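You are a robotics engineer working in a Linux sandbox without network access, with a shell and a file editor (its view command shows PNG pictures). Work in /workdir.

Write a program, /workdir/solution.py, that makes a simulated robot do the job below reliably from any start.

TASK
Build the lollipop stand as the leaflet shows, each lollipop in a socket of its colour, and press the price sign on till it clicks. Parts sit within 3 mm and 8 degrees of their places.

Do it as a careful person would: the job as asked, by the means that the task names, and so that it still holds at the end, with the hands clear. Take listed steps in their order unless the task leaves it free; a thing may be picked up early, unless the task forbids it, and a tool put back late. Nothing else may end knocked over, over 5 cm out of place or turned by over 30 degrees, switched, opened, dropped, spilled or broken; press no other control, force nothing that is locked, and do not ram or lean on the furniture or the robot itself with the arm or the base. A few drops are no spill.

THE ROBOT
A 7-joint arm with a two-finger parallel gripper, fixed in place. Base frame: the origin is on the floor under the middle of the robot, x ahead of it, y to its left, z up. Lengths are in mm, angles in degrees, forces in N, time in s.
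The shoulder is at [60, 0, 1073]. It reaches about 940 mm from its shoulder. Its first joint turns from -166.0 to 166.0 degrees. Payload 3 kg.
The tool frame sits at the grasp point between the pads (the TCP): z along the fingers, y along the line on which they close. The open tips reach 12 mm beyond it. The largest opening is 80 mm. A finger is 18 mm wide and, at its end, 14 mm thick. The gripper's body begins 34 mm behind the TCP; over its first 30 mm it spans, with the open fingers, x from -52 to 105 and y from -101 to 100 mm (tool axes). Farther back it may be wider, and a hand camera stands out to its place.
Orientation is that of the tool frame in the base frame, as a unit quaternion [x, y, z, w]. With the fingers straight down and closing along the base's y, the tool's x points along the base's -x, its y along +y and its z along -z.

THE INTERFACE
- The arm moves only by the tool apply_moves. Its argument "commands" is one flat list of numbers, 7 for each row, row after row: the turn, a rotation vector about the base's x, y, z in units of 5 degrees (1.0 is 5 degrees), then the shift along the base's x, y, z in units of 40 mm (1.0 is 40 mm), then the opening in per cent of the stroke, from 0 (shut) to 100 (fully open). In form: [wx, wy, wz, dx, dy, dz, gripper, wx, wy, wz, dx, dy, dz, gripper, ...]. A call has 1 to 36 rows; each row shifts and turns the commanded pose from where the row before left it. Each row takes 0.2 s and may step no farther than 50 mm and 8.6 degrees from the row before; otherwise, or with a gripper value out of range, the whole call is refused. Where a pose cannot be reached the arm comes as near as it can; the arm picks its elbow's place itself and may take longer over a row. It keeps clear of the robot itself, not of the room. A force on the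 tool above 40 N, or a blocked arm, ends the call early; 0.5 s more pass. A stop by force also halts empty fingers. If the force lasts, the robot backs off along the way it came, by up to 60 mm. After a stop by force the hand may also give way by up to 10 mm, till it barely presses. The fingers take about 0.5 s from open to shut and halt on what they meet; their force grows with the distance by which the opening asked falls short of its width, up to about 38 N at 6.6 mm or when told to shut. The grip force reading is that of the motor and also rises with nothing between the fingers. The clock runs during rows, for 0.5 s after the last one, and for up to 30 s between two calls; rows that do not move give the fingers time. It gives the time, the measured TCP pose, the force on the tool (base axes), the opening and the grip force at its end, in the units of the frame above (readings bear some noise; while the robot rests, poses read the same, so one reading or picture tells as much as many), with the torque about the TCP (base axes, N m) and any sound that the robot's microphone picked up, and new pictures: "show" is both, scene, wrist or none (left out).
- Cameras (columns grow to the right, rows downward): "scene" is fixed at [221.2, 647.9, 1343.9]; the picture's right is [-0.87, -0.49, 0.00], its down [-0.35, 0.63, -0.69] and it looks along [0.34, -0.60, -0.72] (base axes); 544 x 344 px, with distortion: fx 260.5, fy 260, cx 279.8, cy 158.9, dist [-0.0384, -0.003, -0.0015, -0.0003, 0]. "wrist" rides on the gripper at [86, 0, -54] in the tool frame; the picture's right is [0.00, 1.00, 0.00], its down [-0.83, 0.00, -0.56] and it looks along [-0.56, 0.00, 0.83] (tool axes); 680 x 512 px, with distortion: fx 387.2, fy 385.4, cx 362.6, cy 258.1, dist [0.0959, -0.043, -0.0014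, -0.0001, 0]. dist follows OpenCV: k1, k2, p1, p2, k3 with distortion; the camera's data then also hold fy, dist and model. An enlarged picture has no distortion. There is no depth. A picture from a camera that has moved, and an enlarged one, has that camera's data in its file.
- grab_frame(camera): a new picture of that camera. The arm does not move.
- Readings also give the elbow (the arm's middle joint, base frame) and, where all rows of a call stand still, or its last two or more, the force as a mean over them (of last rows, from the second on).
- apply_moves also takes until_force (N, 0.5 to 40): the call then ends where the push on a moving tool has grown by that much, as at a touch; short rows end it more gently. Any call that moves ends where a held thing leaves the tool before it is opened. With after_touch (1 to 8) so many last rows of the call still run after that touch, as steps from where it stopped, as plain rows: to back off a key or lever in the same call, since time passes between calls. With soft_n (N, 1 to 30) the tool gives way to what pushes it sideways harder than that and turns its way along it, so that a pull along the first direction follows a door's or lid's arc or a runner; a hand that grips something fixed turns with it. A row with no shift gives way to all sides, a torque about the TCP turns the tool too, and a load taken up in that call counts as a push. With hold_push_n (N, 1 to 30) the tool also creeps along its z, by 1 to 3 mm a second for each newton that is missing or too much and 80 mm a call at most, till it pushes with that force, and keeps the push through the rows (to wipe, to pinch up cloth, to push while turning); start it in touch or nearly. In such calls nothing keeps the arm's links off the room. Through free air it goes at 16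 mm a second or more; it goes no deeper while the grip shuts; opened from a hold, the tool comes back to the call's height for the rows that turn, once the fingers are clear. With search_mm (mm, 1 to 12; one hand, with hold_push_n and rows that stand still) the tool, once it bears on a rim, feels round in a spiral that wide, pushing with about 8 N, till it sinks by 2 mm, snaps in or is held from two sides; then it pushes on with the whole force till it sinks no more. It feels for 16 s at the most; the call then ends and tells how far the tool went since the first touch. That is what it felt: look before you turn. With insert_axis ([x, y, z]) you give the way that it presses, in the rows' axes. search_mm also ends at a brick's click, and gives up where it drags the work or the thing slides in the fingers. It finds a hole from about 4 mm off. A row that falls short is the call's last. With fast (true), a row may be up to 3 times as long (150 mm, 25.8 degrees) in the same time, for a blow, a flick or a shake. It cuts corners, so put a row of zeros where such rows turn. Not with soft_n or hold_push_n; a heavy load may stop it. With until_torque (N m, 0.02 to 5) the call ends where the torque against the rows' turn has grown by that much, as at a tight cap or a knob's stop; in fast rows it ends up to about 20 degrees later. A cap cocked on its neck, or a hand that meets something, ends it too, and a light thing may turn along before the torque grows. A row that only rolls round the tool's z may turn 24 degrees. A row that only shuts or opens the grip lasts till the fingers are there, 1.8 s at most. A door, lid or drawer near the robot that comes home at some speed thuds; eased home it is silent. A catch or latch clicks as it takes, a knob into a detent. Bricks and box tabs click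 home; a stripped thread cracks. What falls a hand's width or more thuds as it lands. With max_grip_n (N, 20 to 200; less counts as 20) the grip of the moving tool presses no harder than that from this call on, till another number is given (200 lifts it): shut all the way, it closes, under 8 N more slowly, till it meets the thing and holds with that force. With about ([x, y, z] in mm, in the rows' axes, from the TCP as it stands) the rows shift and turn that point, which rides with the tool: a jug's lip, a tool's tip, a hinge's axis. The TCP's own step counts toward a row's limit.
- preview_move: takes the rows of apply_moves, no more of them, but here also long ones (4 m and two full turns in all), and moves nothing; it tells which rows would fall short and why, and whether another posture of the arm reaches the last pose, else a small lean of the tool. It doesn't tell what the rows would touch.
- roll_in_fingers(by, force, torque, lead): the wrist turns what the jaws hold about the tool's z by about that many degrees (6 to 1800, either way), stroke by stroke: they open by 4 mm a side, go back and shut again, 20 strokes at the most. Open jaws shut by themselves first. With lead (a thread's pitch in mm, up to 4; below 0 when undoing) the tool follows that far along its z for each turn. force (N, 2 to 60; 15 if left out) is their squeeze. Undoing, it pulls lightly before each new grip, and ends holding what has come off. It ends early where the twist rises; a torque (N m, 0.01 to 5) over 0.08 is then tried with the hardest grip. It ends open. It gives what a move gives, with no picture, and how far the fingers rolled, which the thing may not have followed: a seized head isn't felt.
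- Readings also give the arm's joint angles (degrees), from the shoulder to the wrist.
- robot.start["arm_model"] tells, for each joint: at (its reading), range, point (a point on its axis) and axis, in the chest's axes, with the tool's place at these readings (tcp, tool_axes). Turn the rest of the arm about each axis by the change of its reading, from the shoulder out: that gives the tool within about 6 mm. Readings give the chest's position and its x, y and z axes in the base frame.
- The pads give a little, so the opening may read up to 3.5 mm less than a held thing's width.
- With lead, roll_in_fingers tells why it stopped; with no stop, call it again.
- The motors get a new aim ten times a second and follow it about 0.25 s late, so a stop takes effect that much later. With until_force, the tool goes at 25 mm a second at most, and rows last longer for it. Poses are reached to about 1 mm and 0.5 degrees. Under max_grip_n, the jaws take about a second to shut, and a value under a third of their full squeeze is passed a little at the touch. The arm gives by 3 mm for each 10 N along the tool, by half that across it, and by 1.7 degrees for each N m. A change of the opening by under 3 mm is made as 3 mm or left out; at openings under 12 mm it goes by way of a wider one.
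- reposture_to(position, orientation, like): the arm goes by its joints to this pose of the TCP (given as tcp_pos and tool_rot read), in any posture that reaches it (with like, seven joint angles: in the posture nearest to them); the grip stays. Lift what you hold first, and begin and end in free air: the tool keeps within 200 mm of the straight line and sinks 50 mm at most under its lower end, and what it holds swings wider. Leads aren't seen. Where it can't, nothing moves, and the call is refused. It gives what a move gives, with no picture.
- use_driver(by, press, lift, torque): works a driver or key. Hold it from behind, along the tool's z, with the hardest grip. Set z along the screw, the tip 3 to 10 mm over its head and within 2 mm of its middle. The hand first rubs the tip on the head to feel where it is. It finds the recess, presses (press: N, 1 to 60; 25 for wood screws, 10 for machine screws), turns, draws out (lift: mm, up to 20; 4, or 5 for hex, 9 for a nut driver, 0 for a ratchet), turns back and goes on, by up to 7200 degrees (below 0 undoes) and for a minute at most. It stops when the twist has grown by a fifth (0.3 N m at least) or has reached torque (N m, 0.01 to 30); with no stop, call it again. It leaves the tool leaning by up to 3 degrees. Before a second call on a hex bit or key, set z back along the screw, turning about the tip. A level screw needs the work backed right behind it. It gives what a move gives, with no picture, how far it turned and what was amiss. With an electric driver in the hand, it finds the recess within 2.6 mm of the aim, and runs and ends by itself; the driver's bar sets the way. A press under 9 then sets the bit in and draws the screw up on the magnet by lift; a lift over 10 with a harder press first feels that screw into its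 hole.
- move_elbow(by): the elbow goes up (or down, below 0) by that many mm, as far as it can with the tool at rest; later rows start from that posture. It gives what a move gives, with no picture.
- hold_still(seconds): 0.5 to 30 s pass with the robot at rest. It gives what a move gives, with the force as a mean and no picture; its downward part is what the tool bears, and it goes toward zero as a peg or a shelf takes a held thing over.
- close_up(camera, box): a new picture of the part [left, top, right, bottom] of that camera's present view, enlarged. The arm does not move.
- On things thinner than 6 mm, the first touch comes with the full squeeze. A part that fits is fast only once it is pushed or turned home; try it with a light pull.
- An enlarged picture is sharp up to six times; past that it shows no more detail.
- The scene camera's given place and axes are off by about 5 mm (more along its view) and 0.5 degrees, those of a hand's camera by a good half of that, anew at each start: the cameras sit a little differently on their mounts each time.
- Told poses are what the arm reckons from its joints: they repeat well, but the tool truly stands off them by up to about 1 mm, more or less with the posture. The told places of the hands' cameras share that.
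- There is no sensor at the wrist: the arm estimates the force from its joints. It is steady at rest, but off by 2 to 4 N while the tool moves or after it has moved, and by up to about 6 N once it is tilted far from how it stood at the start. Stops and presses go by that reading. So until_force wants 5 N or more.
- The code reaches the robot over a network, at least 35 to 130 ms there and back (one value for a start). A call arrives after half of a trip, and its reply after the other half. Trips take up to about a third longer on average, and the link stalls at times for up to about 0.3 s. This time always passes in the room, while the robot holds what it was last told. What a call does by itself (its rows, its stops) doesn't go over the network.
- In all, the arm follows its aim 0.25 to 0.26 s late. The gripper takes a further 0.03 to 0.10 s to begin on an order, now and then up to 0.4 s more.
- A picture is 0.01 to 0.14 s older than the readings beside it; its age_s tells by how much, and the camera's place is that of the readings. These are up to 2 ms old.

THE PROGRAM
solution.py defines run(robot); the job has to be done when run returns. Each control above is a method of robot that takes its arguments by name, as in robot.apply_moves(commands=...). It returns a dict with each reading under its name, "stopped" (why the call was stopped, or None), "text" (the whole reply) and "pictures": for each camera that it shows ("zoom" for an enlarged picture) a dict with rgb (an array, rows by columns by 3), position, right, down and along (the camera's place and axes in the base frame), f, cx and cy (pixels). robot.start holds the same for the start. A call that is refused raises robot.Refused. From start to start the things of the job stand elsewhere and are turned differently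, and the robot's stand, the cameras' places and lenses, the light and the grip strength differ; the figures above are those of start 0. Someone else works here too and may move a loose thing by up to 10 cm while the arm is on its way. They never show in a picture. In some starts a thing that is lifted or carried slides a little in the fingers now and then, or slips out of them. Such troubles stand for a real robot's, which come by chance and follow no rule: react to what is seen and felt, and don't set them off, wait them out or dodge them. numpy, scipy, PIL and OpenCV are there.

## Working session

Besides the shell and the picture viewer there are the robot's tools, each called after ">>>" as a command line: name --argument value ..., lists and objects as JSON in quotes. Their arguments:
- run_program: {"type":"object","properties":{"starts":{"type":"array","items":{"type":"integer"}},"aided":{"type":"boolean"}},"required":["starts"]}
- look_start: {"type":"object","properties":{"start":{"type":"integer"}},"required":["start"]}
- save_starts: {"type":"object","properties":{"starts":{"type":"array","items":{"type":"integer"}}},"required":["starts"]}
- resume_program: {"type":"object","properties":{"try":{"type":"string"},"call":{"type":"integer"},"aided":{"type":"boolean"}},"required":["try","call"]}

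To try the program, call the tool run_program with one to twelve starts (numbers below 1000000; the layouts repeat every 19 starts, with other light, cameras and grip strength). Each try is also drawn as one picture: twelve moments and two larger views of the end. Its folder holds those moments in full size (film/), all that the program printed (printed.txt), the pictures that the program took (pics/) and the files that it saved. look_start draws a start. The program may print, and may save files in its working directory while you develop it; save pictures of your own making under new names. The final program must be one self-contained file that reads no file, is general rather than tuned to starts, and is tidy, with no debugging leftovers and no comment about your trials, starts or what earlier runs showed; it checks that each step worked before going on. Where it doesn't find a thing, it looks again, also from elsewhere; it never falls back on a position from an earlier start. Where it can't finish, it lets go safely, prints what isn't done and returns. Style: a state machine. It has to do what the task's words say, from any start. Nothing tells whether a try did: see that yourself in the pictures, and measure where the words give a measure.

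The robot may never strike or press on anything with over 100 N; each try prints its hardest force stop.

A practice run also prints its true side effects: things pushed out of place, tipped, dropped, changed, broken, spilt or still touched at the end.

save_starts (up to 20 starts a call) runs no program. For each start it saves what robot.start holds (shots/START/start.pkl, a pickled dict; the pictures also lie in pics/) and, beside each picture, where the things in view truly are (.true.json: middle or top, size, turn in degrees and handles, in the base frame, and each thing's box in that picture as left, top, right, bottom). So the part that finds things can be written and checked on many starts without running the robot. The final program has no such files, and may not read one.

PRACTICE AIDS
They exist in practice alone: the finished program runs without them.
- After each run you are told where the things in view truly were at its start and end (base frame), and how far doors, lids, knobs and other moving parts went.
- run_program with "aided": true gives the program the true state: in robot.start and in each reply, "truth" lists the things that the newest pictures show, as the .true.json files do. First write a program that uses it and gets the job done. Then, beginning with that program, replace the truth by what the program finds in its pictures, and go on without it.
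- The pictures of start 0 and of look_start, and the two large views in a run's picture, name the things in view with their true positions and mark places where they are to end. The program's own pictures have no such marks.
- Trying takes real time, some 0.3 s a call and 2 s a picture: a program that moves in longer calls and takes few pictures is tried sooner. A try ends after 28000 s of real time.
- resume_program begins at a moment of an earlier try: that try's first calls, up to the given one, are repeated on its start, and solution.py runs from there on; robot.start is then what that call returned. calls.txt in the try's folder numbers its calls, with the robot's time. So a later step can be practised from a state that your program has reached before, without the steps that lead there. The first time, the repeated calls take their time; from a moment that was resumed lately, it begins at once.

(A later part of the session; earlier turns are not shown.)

>>> run_program --starts '[32,33,34,35,36,37,31,38,39,40]'

```text
start 32: the program ran to its end; ended at 647 s after 447 calls; force stops 0; side effects: none; picture: runs/019_start32/film.png
truly, at the start (base frame, mm): lollipop stand foot middle [619.0, 548.0, 843.0], turned -111.0 degrees; large socket wheel middle [825.0, 449.0, 757.0], turned 16.0 degrees; square spacer middle [708.0, 285.0, 762.0], turned -44.0 degrees; small socket wheel middle [831.0, 244.0, 757.0], turned -86.0 degrees; strawberry lollipop middle [418.0, 505.0, 790.0], turned 174.0 degrees; apple lollipop middle [456.0, 383.0, 790.0], turned 174.0 degrees; strawberry lollipop middle [373.0, 568.0, 790.0], turned 174.0 degrees; apple lollipop middle [412.0, 447.0, 790.0], turned 174.0 degrees; strawberry lollipop middle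 [354.0, 395.0, 790.0], turned 174.0 degrees; apple lollipop middle [475.0, 556.0, 790.0], turned 174.0 degrees; strawberry lollipop middle [463.0, 443.0, 790.0], turned 174.0 degrees; apple lollipop middle [366.0, 512.0, 790.0], turned 174.0 degrees; mango lollipop middle [404.0, 389.0, 790.0], turned 174.0 degrees; mango lollipop middle [425.0, 562.0, 790.0], turned 174.0 degrees; mango lollipop middle [360.0, 453.0, 790.0], turned 174.0 degrees; mango lollipop middle [470.0, 499.0, 790.0], turned 174.0 degrees
truly, at the end (base frame, mm): lollipop stand foot middle [589.0, 516.0, 843.0], turned 39.0 degrees; large socket wheel middle [589.0, 516.0, 779.0], turned -141.0 degrees; small socket wheel middle [589.0, 516.0, 859.0], turned -51.0 degrees; strawberry lollipop middle [545.0, 571.0, 811.0], turned -62.0 degrees; apple lollipop middle [598.0, 587.0, 811.0], turned -111.0 degrees; strawberry lollipop middle [534.0, 469.0, 811.0], turned 122.0 degrees; apple lollipop middle [662.0, 508.0, 811.0], turned -17.0 degrees; strawberry lollipop middle [636.0, 460.0, 811.0], turned -152.0 degrees; apple lollipop middle [515.0, 522.0, 811.0], turned 1.0 degrees; strawberry lollipop middle [646.0, 562.0, 811.0], turned -38.0 degrees; apple lollipop middle [584.0, 444.0, 811.0], turned 9.0 degrees; mango lollipop middle [565.0, 545.0, 891.0], turned 77.0 degrees; mango lollipop middle [558.0, 492.0, 891.0], turned -163.0 degrees; mango lollipop middle [621.0, 540.0, 891.0], turned 145.0 degrees; mango lollipop middle [613.0, 486.0, 891.0], turned -100.0 degrees; price sign middle [589.0, 516.0, 968.0], turned -141.0 degrees
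The stand is built; its sign clicked.
setbacks 0 real 641 cpu 66

start 33: the program ran to its end; ended at 527 s after 382 calls; force stops 0; side effects: none; picture: runs/019_start33/film.png
truly, at the start (base frame, mm): lollipop stand foot middle [328.0, 450.0, 843.0], turned -132.0 degrees; large socket wheel middle [567.0, 365.0, 757.0], turned -9.0 degrees; square spacer middle [311.0, 304.0, 762.0], turned 9.0 degrees; small socket wheel middle [513.0, 181.0, 757.0], turned -39.0 degrees; strawberry lollipop middle [171.0, 654.0, 790.0], turned 154.0 degrees; apple lollipop middle [166.0, 526.0, 790.0], turned 154.0 degrees; strawberry lollipop middle [149.0, 728.0, 790.0], turned 155.0 degrees; apple lollipop middle [146.0, 601.0, 790.0], turned 155.0 degrees; strawberry lollipop middle [74.0, 571.0, 790.0], turned 155.0 degrees; apple lollipop middle [241.0, 683.0, 790.0], turned 154.0 degrees; strawberry lollipop middle [193.0, 581.0, 790.0], turned 154.0 degrees; apple lollipop middle [124.0, 678.0, 790.0], turned 154.0 degrees; mango lollipop middle [119.0, 549.0, 790.0], turned 154.0 degrees; mango lollipop middle [196.0, 706.0, 790.0], turned 155.0 degrees; mango lollipop middle [99.0, 624.0, 790.0], turned 154.0 degrees; mango lollipop middle [218.0, 631.0, 790.0], turned 154.0 degrees
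truly, at the end (base frame, mm): lollipop stand foot middle [328.0, 450.0, 843.0], turned -132.0 degrees; large socket wheel middle [328.0, 451.0, 779.0], turned -43.0 degrees; small socket wheel middle [328.0, 451.0, 859.0], turned -41.0 degrees; strawberry lollipop middle [382.0, 403.0, 811.0], turned 142.0 degrees; apple lollipop middle [325.0, 524.0, 811.0], turned 168.0 degrees; strawberry lollipop middle [279.0, 396.0, 811.0], turned 53.0 degrees; apple lollipop middle [400.0, 455.0, 811.0], turned 98.0 degrees; strawberry lollipop middle [376.0, 505.0, 811.0], turned 143.0 degrees; apple lollipop middle [332.0, 380.0, 811.0], turned 96.0 degrees; strawberry lollipop middle [274.0, 501.0, 811.0], turned -113.0 degrees; apple lollipop middle [256.0, 449.0, 811.0], turned -67.0 degrees; mango lollipop middle [353.0, 481.0, 891.0], turned 126.0 degrees; mango lollipop middle [303.0, 424.0, 891.0], turned 114.0 degrees; mango lollipop middle [300.0, 477.0, 891.0], turned -155.0 degrees; mango lollipop middle [356.0, 427.0, 891.0], turned -174.0 degrees; price sign middle [328.0, 450.0, 968.0], turned -132.0 degrees
The stand is built; its sign clicked.
setbacks 0 real 522 cpu 45

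start 34: the program ran to its end; ended at 640 s after 446 calls; force stops 0; side effects: none; picture: runs/019_start34/film.png
truly, at the start (base frame, mm): lollipop stand foot middle [510.0, 582.0, 843.0], turned -22.0 degrees; large socket wheel middle [652.0, 391.0, 757.0], turned 147.0 degrees; square spacer middle [557.0, 265.0, 762.0], turned -88.0 degrees; small socket wheel middle [690.0, 182.0, 757.0], turned 60.0 degrees; strawberry lollipop middle [318.0, 654.0, 790.0], turned 136.0 degrees; apple lollipop middle [273.0, 534.0, 790.0], turned 136.0 degrees; strawberry lollipop middle [320.0, 732.0, 790.0], turned 136.0 degrees; apple lollipop middle [277.0, 612.0, 790.0], turned 136.0 degrees; strawberry lollipop middle [199.0, 606.0, 790.0], turned 136.0 degrees; apple lollipop middle [393.0, 660.0, 790.0], turned 136.0 degrees; strawberry lollipop middle [315.0, 578.0, 790.0], turned 136.0 degrees; apple lollipop middle [280.0, 692.0, 790.0], turned 136.0 degrees; mango lollipop middle [235.0, 570.0, 790.0], turned 136.0 degrees; mango lollipop middle [240.0, 648.0, 790.0], turned 136.0 degrees; mango lollipop middle [355.0, 618.0, 790.0], turned 136.0 degrees; price sign middle [423.0, 387.0, 752.0], turned -59.0 degrees
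truly, at the end (base frame, mm): lollipop stand foot middle [469.0, 539.0, 843.0], turned -21.0 degrees; large socket wheel middle [469.0, 540.0, 779.0], turned 69.0 degrees; square spacer middle [469.0, 540.0, 819.0], turned -111.0 degrees; small socket wheel middle [469.0, 540.0, 859.0], turned 158.0 degrees; strawberry lollipop middle [402.0, 567.0, 811.0], turned 64.0 degrees; apple lollipop middle [533.0, 569.0, 811.0], turned 159.0 degrees; strawberry lollipop middle [444.0, 472.0, 811.0], turned 68.0 degrees; apple lollipop middle [441.0, 607.0, 811.0], turned -154.0 degrees; strawberry lollipop middle [493.0, 606.0, 811.0], turned 161.0 degrees; apple lollipop middle [402.0, 513.0, 811.0], turned 91.0 degrees; strawberry lollipop middle [537.0, 512.0, 811.0], turned 174.0 degrees; apple lollipop middle [498.0, 476.0, 811.0], turned 129.0 degrees; mango lollipop middle [484.0, 576.0, 891.0], turned 130.0 degrees; mango lollipop middle [457.0, 506.0, 891.0], turned 113.0 degrees; mango lollipop middle [506.0, 527.0, 891.0], turned 159.0 degrees; mango lollipop middle [435.0, 555.0, 891.0], turned 160.0 degrees
Setback in PICK: the large wheel slipped out of the fingers
Setback in PICK: the price sign slipped out of the fingers
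Setback in PLACE: the foot isn't where it was
The stand is built; its sign clicked.
setbacks 3 real 605 cpu 48

start 35: the program ran to its end; ended at 580 s after 418 calls; force stops 0; side effects: none; picture: runs/019_start35/film.png
truly, at the start (base frame, mm): lollipop stand foot middle [465.0, 492.0, 843.0], turned -171.0 degrees; large socket wheel middle [741.0, 533.0, 757.0], turned -113.0 degrees; square spacer middle [540.0, 706.0, 762.0], turned -140.0 degrees; small socket wheel middle [818.0, 339.0, 757.0], turned 131.0 degrees; strawberry lollipop middle [290.0, 471.0, 790.0], turned 172.0 degrees; apple lollipop middle [324.0, 348.0, 790.0], turned 172.0 degrees; strawberry lollipop middle [246.0, 535.0, 790.0], turned 172.0 degrees; apple lollipop middle [282.0, 413.0, 790.0], turned 172.0 degrees; strawberry lollipop middle [222.0, 363.0, 790.0], turned 172.0 degrees; apple lollipop middle [347.0, 520.0, 790.0], turned 172.0 degrees; strawberry lollipop middle [332.0, 408.0, 790.0], turned 172.0 degrees; apple lollipop middle [237.0, 479.0, 790.0], turned 172.0 degrees; mango lollipop middle [272.0, 355.0, 790.0], turned 172.0 degrees; mango lollipop middle [297.0, 528.0, 790.0], turned 172.0 degrees; mango lollipop middle [230.0, 420.0, 790.0], turned 172.0 degrees; mango lollipop middle [341.0, 464.0, 790.0], turned 172.0 degrees
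truly, at the end (base frame, mm): lollipop stand foot middle [465.0, 492.0, 843.0], turned -171.0 degrees; large socket wheel middle [465.0, 492.0, 779.0], turned -81.0 degrees; small socket wheel middle [465.0, 492.0, 859.0], turned -171.0 degrees; strawberry lollipop middle [478.0, 421.0, 811.0], turned -165.0 degrees; apple lollipop middle [508.0, 551.0, 811.0], turned -116.0 degrees; strawberry lollipop middle [395.0, 482.0, 811.0], turned 89.0 degrees; strawberry lollipop middle [538.0, 504.0, 811.0], turned 178.0 degrees; apple lollipop middle [421.0, 434.0, 811.0], turned -106.0 degrees; strawberry lollipop middle [452.0, 562.0, 811.0], turned -72.0 degrees; apple lollipop middle [407.0, 535.0, 811.0], turned -119.0 degrees; mango lollipop middle [502.0, 499.0, 891.0], turned 114.0 degrees; mango lollipop middle [427.0, 488.0, 891.0], turned 54.0 degrees; mango lollipop middle [459.0, 529.0, 891.0], turned -152.0 degrees; mango lollipop middle [471.0, 454.0, 891.0], turned -123.0 degrees; price sign middle [465.0, 492.0, 968.0], turned -171.0 degrees; lollipop block middle [284.0, 443.0, 752.0], turned -8.0 degrees
The stand is built; its sign clicked.
setbacks 0 real 561 cpu 42

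start 36: the program ran to its end; ended at 635 s after 446 calls; force stops 0; side effects: none; picture: runs/019_start36/film.png
truly, at the start (base frame, mm): lollipop stand foot middle [674.0, -4.0, 843.0], turned 62.0 degrees; large socket wheel middle [875.0, -168.0, 757.0], turned -58.0 degrees; square spacer middle [763.0, -90.0, 762.0], turned -111.0 degrees; small socket wheel middle [749.0, -289.0, 757.0], turned 96.0 degrees; strawberry lollipop middle [607.0, 182.0, 790.0], turned 128.0 degrees; apple lollipop middle [546.0, 71.0, 790.0], turned 128.0 degrees; strawberry lollipop middle [621.0, 259.0, 790.0], turned 128.0 degrees; apple lollipop middle [561.0, 147.0, 790.0], turned 128.0 degrees; strawberry lollipop middle [483.0, 152.0, 790.0], turned 128.0 degrees; apple lollipop middle [683.0, 177.0, 790.0], turned 128.0 degrees; strawberry lollipop middle [594.0, 108.0, 790.0], turned 128.0 degrees; apple lollipop middle [576.0, 225.0, 790.0], turned 128.0 degrees; mango lollipop middle [513.0, 112.0, 790.0], turned 128.0 degrees; mango lollipop middle [653.0, 218.0, 790.0], turned 128.0 degrees; mango lollipop middle [530.0, 188.0, 790.0], turned 128.0 degrees; mango lollipop middle [639.0, 141.0, 790.0], turned 128.0 degrees
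truly, at the end (base frame, mm): lollipop stand foot middle [674.0, -4.0, 843.0], turned 62.0 degrees; large socket wheel middle [674.0, -4.0, 779.0], turned -28.0 degrees; square spacer middle [674.0, -4.0, 819.0], turned -27.0 degrees; small socket wheel middle [674.0, -4.0, 859.0], turned 152.0 degrees; strawberry lollipop middle [642.0, -67.0, 811.0], turned 160.0 degrees; apple lollipop middle [745.0, 18.0, 811.0], turned 94.0 degrees; strawberry lollipop middle [612.0, 31.0, 811.0], turned 40.0 degrees; apple lollipop middle [697.0, -72.0, 811.0], turned -154.0 degrees; strawberry lollipop middle [739.0, -36.0, 811.0], turned 140.0 degrees; apple lollipop middle [603.0, -25.0, 811.0], turned 67.0 degrees; strawberry lollipop middle [709.0, 61.0, 811.0], turned -129.0 degrees; apple lollipop middle [654.0, 66.0, 811.0], turned -154.0 degrees; mango lollipop middle [709.0, -24.0, 891.0], turned 48.0 degrees; mango lollipop middle [638.0, 13.0, 891.0], turned 52.0 degrees; mango lollipop middle [693.0, 30.0, 891.0], turned 111.0 degrees; mango lollipop middle [655.0, -40.0, 891.0], turned -128.0 degrees
Setback in PICK: the fingers missed the large wheel
Setback in PLACE: the foot isn't where it was
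Setback in PLACE: the foot isn't where it was
The stand is built; its sign clicked.
setbacks 3 real 616 cpu 45

start 37: the program ran to its end; ended at 608 s after 421 calls; force stops 0; side effects: none; picture: runs/019_start37/film.png
truly, at the start (base frame, mm): lollipop stand foot middle [553.0, 514.0, 843.0], turned 170.0 degrees; large socket wheel middle [763.0, 537.0, 757.0], turned 90.0 degrees; square spacer middle [559.0, 671.0, 762.0], turned 99.0 degrees; small socket wheel middle [830.0, 321.0, 757.0], turned -176.0 degrees; strawberry lollipop middle [364.0, 649.0, 790.0], turned -177.0 degrees; apple lollipop middle [420.0, 534.0, 790.0], turned -177.0 degrees; strawberry lollipop middle [309.0, 704.0, 790.0], turned -177.0 degrees; apple lollipop middle [366.0, 591.0, 790.0], turned -177.0 degrees; strawberry lollipop middle [317.0, 531.0, 790.0], turned -177.0 degrees; apple lollipop middle [412.0, 708.0, 790.0], turned -177.0 degrees; strawberry lollipop middle [417.0, 595.0, 790.0], turned -177.0 degrees; apple lollipop middle [311.0, 648.0, 790.0], turned -177.0 degrees; mango lollipop middle [367.0, 532.0, 790.0], turned -177.0 degrees; mango lollipop middle [361.0, 707.0, 790.0], turned -177.0 degrees; mango lollipop middle [314.0, 589.0, 790.0], turned -177.0 degrees; mango lollipop middle [416.0, 651.0, 790.0], turned -177.0 degrees
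truly, at the end (base frame, mm): lollipop stand foot middle [553.0, 515.0, 843.0], turned 20.0 degrees; large socket wheel middle [553.0, 515.0, 779.0], turned 20.0 degrees; square spacer middle [554.0, 515.0, 819.0], turned 20.0 degrees; small socket wheel middle [554.0, 515.0, 859.0], turned -160.0 degrees; strawberry lollipop middle [620.0, 542.0, 811.0], turned -154.0 degrees; apple lollipop middle [621.0, 485.0, 811.0], turned 165.0 degrees; strawberry lollipop middle [528.0, 584.0, 811.0], turned 25.0 degrees; apple lollipop middle [489.0, 546.0, 811.0], turned -21.0 degrees; strawberry lollipop middle [486.0, 490.0, 811.0], turned 125.0 degrees; apple lollipop middle [523.0, 448.0, 811.0], turned 140.0 degrees; strawberry lollipop middle [578.0, 449.0, 811.0], turned 116.0 degrees; apple lollipop middle [581.0, 581.0, 811.0], turned 11.0 degrees; mango lollipop middle [590.0, 530.0, 891.0], turned 85.0 degrees; mango lollipop middle [519.0, 504.0, 891.0], turned 112.0 degrees; mango lollipop middle [568.0, 482.0, 891.0], turned 172.0 degrees; price sign middle [553.0, 515.0, 968.0], turned -160.0 degrees
Setback in PRESS: the hand fell short of its aim (None)
The stand is built; its sign clicked.
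setbacks 1 real 606 cpu 53

start 31: the program ran to its end; ended at 554 s after 386 calls; force stops 0; side effects: none; picture: runs/019_start31/film.png
truly, at the start (base frame, mm): lollipop stand foot middle [282.0, 649.0, 843.0], turned -76.0 degrees; large socket wheel middle [505.0, 653.0, 757.0], turned 6.0 degrees; square spacer middle [375.0, 540.0, 762.0], turned -19.0 degrees; small socket wheel middle [588.0, 446.0, 757.0], turned 24.0 degrees; strawberry lollipop middle [89.0, 488.0, 790.0], turned 179.0 degrees; apple lollipop middle [138.0, 371.0, 790.0], turned 179.0 degrees; strawberry lollipop middle [37.0, 546.0, 790.0], turned 180.0 degrees; apple lollipop middle [88.0, 430.0, 790.0], turned 180.0 degrees; strawberry lollipop middle [36.0, 373.0, 790.0], turned 179.0 degrees; apple lollipop middle [140.0, 545.0, 790.0], turned 179.0 degrees; strawberry lollipop middle [139.0, 431.0, 790.0], turned 179.0 degrees; apple lollipop middle [36.0, 490.0, 790.0], turned 179.0 degrees; mango lollipop middle [86.0, 371.0, 790.0], turned 179.0 degrees; mango lollipop middle [89.0, 546.0, 790.0], turned 180.0 degrees; mango lollipop middle [36.0, 431.0, 790.0], turned 179.0 degrees; mango lollipop middle [141.0, 488.0, 790.0], turned 179.0 degrees
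truly, at the end (base frame, mm): lollipop stand foot middle [282.0, 649.0, 843.0], turned -75.0 degrees; large socket wheel middle [282.0, 649.0, 779.0], turned 14.0 degrees; small socket wheel middle [282.0, 650.0, 859.0], turned 15.0 degrees; strawberry lollipop middle [212.0, 634.0, 811.0], turned 103.0 degrees; apple lollipop middle [321.0, 710.0, 811.0], turned 147.0 degrees; strawberry lollipop middle [300.0, 582.0, 811.0], turned 89.0 degrees; apple lollipop middle [221.0, 688.0, 811.0], turned -123.0 degrees; strawberry lollipop middle [266.0, 720.0, 811.0], turned -166.0 degrees; apple lollipop middle [244.0, 586.0, 811.0], turned -138.0 degrees; strawberry lollipop middle [352.0, 668.0, 811.0], turned -77.0 degrees; apple lollipop middle [345.0, 613.0, 811.0], turned 146.0 degrees; mango lollipop middle [273.0, 688.0, 891.0], turned 137.0 degrees; mango lollipop middle [291.0, 614.0, 891.0], turned 161.0 degrees; mango lollipop middle [319.0, 661.0, 891.0], turned -135.0 degrees; mango lollipop middle [246.0, 642.0, 891.0], turned 120.0 degrees; price sign middle [282.0, 649.0, 968.0], turned -165.0 degrees
The stand is built; its sign clicked.
setbacks 0 real 539 cpu 38

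start 38: the program ran to its end; ended at 579 s after 419 calls; force stops 0; side effects: none; picture: runs/019_start38/film.png
truly, at the start (base frame, mm): lollipop stand foot middle [685.0, 361.0, 843.0], turned 47.0 degrees; large socket wheel middle [862.0, 221.0, 757.0], turned 53.0 degrees; square spacer middle [532.0, 267.0, 762.0], turned -26.0 degrees; small socket wheel middle [749.0, 63.0, 757.0], turned -32.0 degrees; strawberry lollipop middle [472.0, 427.0, 790.0], turned 127.0 degrees; apple lollipop middle [408.0, 316.0, 790.0], turned 127.0 degrees; strawberry lollipop middle [487.0, 503.0, 790.0], turned 127.0 degrees; apple lollipop middle [425.0, 392.0, 790.0], turned 127.0 degrees; strawberry lollipop middle [348.0, 399.0, 790.0], turned 127.0 degrees; apple lollipop middle [548.0, 421.0, 790.0], turned 127.0 degrees; strawberry lollipop middle [457.0, 352.0, 790.0], turned 127.0 degrees; apple lollipop middle [441.0, 470.0, 790.0], turned 127.0 degrees; mango lollipop middle [377.0, 358.0, 790.0], turned 127.0 degrees; mango lollipop middle [518.0, 461.0, 790.0], turned 127.0 degrees; mango lollipop middle [394.0, 434.0, 790.0], turned 127.0 degrees; mango lollipop middle [503.0, 385.0, 790.0], turned 127.0 degrees
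truly, at the end (base frame, mm): lollipop stand foot middle [648.0, 325.0, 843.0], turned 46.0 degrees; large socket wheel middle [648.0, 325.0, 779.0], turned 47.0 degrees; square spacer middle [648.0, 325.0, 819.0], turned -44.0 degrees; small socket wheel middle [649.0, 325.0, 859.0], turned 46.0 degrees; strawberry lollipop middle [596.0, 373.0, 811.0], turned 34.0 degrees; apple lollipop middle [722.0, 326.0, 811.0], turned 137.0 degrees; strawberry lollipop middle [599.0, 273.0, 811.0], turned 97.0 degrees; apple lollipop middle [647.0, 396.0, 811.0], turned 100.0 degrees; strawberry lollipop middle [699.0, 379.0, 811.0], turned 122.0 degrees; apple lollipop middle [577.0, 324.0, 811.0], turned -173.0 degrees; strawberry lollipop middle [702.0, 275.0, 811.0], turned 162.0 degrees; apple lollipop middle [652.0, 253.0, 811.0], turned 112.0 degrees; mango lollipop middle [677.0, 353.0, 891.0], turned 125.0 degrees; mango lollipop middle [622.0, 297.0, 891.0], turned 96.0 degrees; mango lollipop middle [678.0, 300.0, 891.0], turned 154.0 degrees; mango lollipop middle [622.0, 353.0, 891.0], turned 114.0 degrees
Setback in PICK: the price sign slipped out of the fingers
The stand is built; its sign clicked.
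setbacks 1 real 549 cpu 44

start 39: the program ran to its end; ended at 554 s after 408 calls; force stops 0; side effects: none; picture: runs/019_start39/film.png
truly, at the start (base frame, mm): lollipop stand foot middle [679.0, 372.0, 843.0], turned -73.0 degrees; large socket wheel middle [851.0, 195.0, 757.0], turned 143.0 degrees; square spacer middle [403.0, 261.0, 762.0], turned -40.0 degrees; small socket wheel middle [795.0, 19.0, 757.0], turned -2.0 degrees; apple lollipop middle [474.0, 313.0, 790.0], turned 153.0 degrees; apple lollipop middle [456.0, 388.0, 790.0], turned 153.0 degrees; strawberry lollipop middle [383.0, 361.0, 790.0], turned 153.0 degrees; strawberry lollipop middle [502.0, 367.0, 790.0], turned 153.0 degrees; mango lollipop middle [427.0, 337.0, 790.0], turned 153.0 degrees; mango lollipop middle [529.0, 416.0, 790.0], turned 153.0 degrees; price sign middle [567.0, 198.0, 752.0], turned 95.0 degrees; lollipop block middle [468.0, 415.0, 752.0], turned -27.0 degrees
truly, at the end (base frame, mm): lollipop stand foot middle [636.0, 347.0, 843.0], turned -73.0 degrees; large socket wheel middle [636.0, 347.0, 779.0], turned -163.0 degrees; small socket wheel middle [636.0, 348.0, 859.0], turned -73.0 degrees; strawberry lollipop middle [658.0, 277.0, 811.0], turned 110.0 degrees; strawberry lollipop middle [567.0, 326.0, 811.0], turned 95.0 degrees; apple lollipop middle [701.0, 313.0, 811.0], turned -112.0 degrees; strawberry lollipop middle [706.0, 369.0, 811.0], turned 114.0 degrees; apple lollipop middle [604.0, 284.0, 811.0], turned 77.0 degrees; strawberry lollipop middle [616.0, 416.0, 811.0], turned -134.0 degrees; apple lollipop middle [573.0, 381.0, 811.0], turned 95.0 degrees; mango lollipop middle [673.0, 361.0, 891.0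], turned -89.0 degrees; mango lollipop middle [601.0, 338.0, 891.0], turned 84.0 degrees; mango lollipop middle [648.0, 313.0, 891.0], turned -103.0 degrees; price sign middle [636.0, 347.0, 968.0], turned -159.0 degrees; lollipop block middle [468.0, 415.0, 752.0], turned -27.0 degrees; leaflet middle [778.0, 599.0, 873.0], turned -29.0 degrees
Setback in PLACE: the price sign slipped out of the fingers
The stand is built; its sign clicked.
setbacks 1 real 531 cpu 43

start 40: the program ran to its end; ended at 579 s after 396 calls; force stops 0; side effects: none; picture: runs/019_start40/film.png
truly, at the start (base frame, mm): lollipop stand foot middle [630.0, 333.0, 843.0], turned -5.0 degrees; large socket wheel middle [841.0, 165.0, 757.0], turned -130.0 degrees; square spacer middle [718.0, 243.0, 762.0], turned 177.0 degrees; small socket wheel middle [725.0, -27.0, 757.0], turned 129.0 degrees; strawberry lollipop middle [522.0, 514.0, 790.0], turned 139.0 degrees; apple lollipop middle [484.0, 392.0, 790.0], turned 139.0 degrees; strawberry lollipop middle [521.0, 592.0, 790.0], turned 139.0 degrees; apple lollipop middle [484.0, 470.0, 790.0], turned 139.0 degrees; strawberry lollipop middle [407.0, 460.0, 790.0], turned 139.0 degrees; apple lollipop middle [598.0, 524.0, 790.0], turned 139.0 degrees; strawberry lollipop middle [524.0, 438.0, 790.0], turned 139.0 degrees; apple lollipop middle [483.0, 550.0, 790.0], turned 139.0 degrees; mango lollipop middle [444.0, 427.0, 790.0], turned 139.0 degrees; mango lollipop middle [560.0, 557.0, 790.0], turned 139.0 degrees; mango lollipop middle [445.0, 504.0, 790.0], turned 139.0 degrees; mango lollipop middle [562.0, 480.0, 790.0], turned 139.0 degrees
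truly, at the end (base frame, mm): lollipop stand foot middle [630.0, 333.0, 843.0], turned -5.0 degrees; large socket wheel middle [630.0, 333.0, 779.0], turned -95.0 degrees; square spacer middle [630.0, 333.0, 819.0], turned -95.0 degrees; small socket wheel middle [630.0, 333.0, 859.0], turned 85.0 degrees; strawberry lollipop middle [625.0, 263.0, 811.0], turned 88.0 degrees; apple lollipop middle [687.0, 380.0, 811.0], turned -135.0 degrees; strawberry lollipop middle [558.0, 341.0, 811.0], turned 28.0 degrees; strawberry lollipop middle [704.0, 327.0, 811.0], turned 71.0 degrees; apple lollipop middle [574.0, 286.0, 811.0], turned 116.0 degrees; strawberry lollipop middle [638.0, 406.0, 811.0], turned -89.0 degrees; apple lollipop middle [582.0, 389.0, 811.0], turned -136.0 degrees; mango lollipop middle [670.0, 329.0, 891.0], turned 89.0 degrees; mango lollipop middle [591.0, 337.0, 891.0], turned 58.0 degrees; mango lollipop middle [635.0, 372.0, 891.0], turned -2.0 degrees; mango lollipop middle [627.0, 297.0, 891.0], turned 150.0 degrees; price sign middle [630.0, 333.0, 968.0], turned 175.0 degrees
The stand is built; its sign clicked.
setbacks 0 real 555 cpu 40
```

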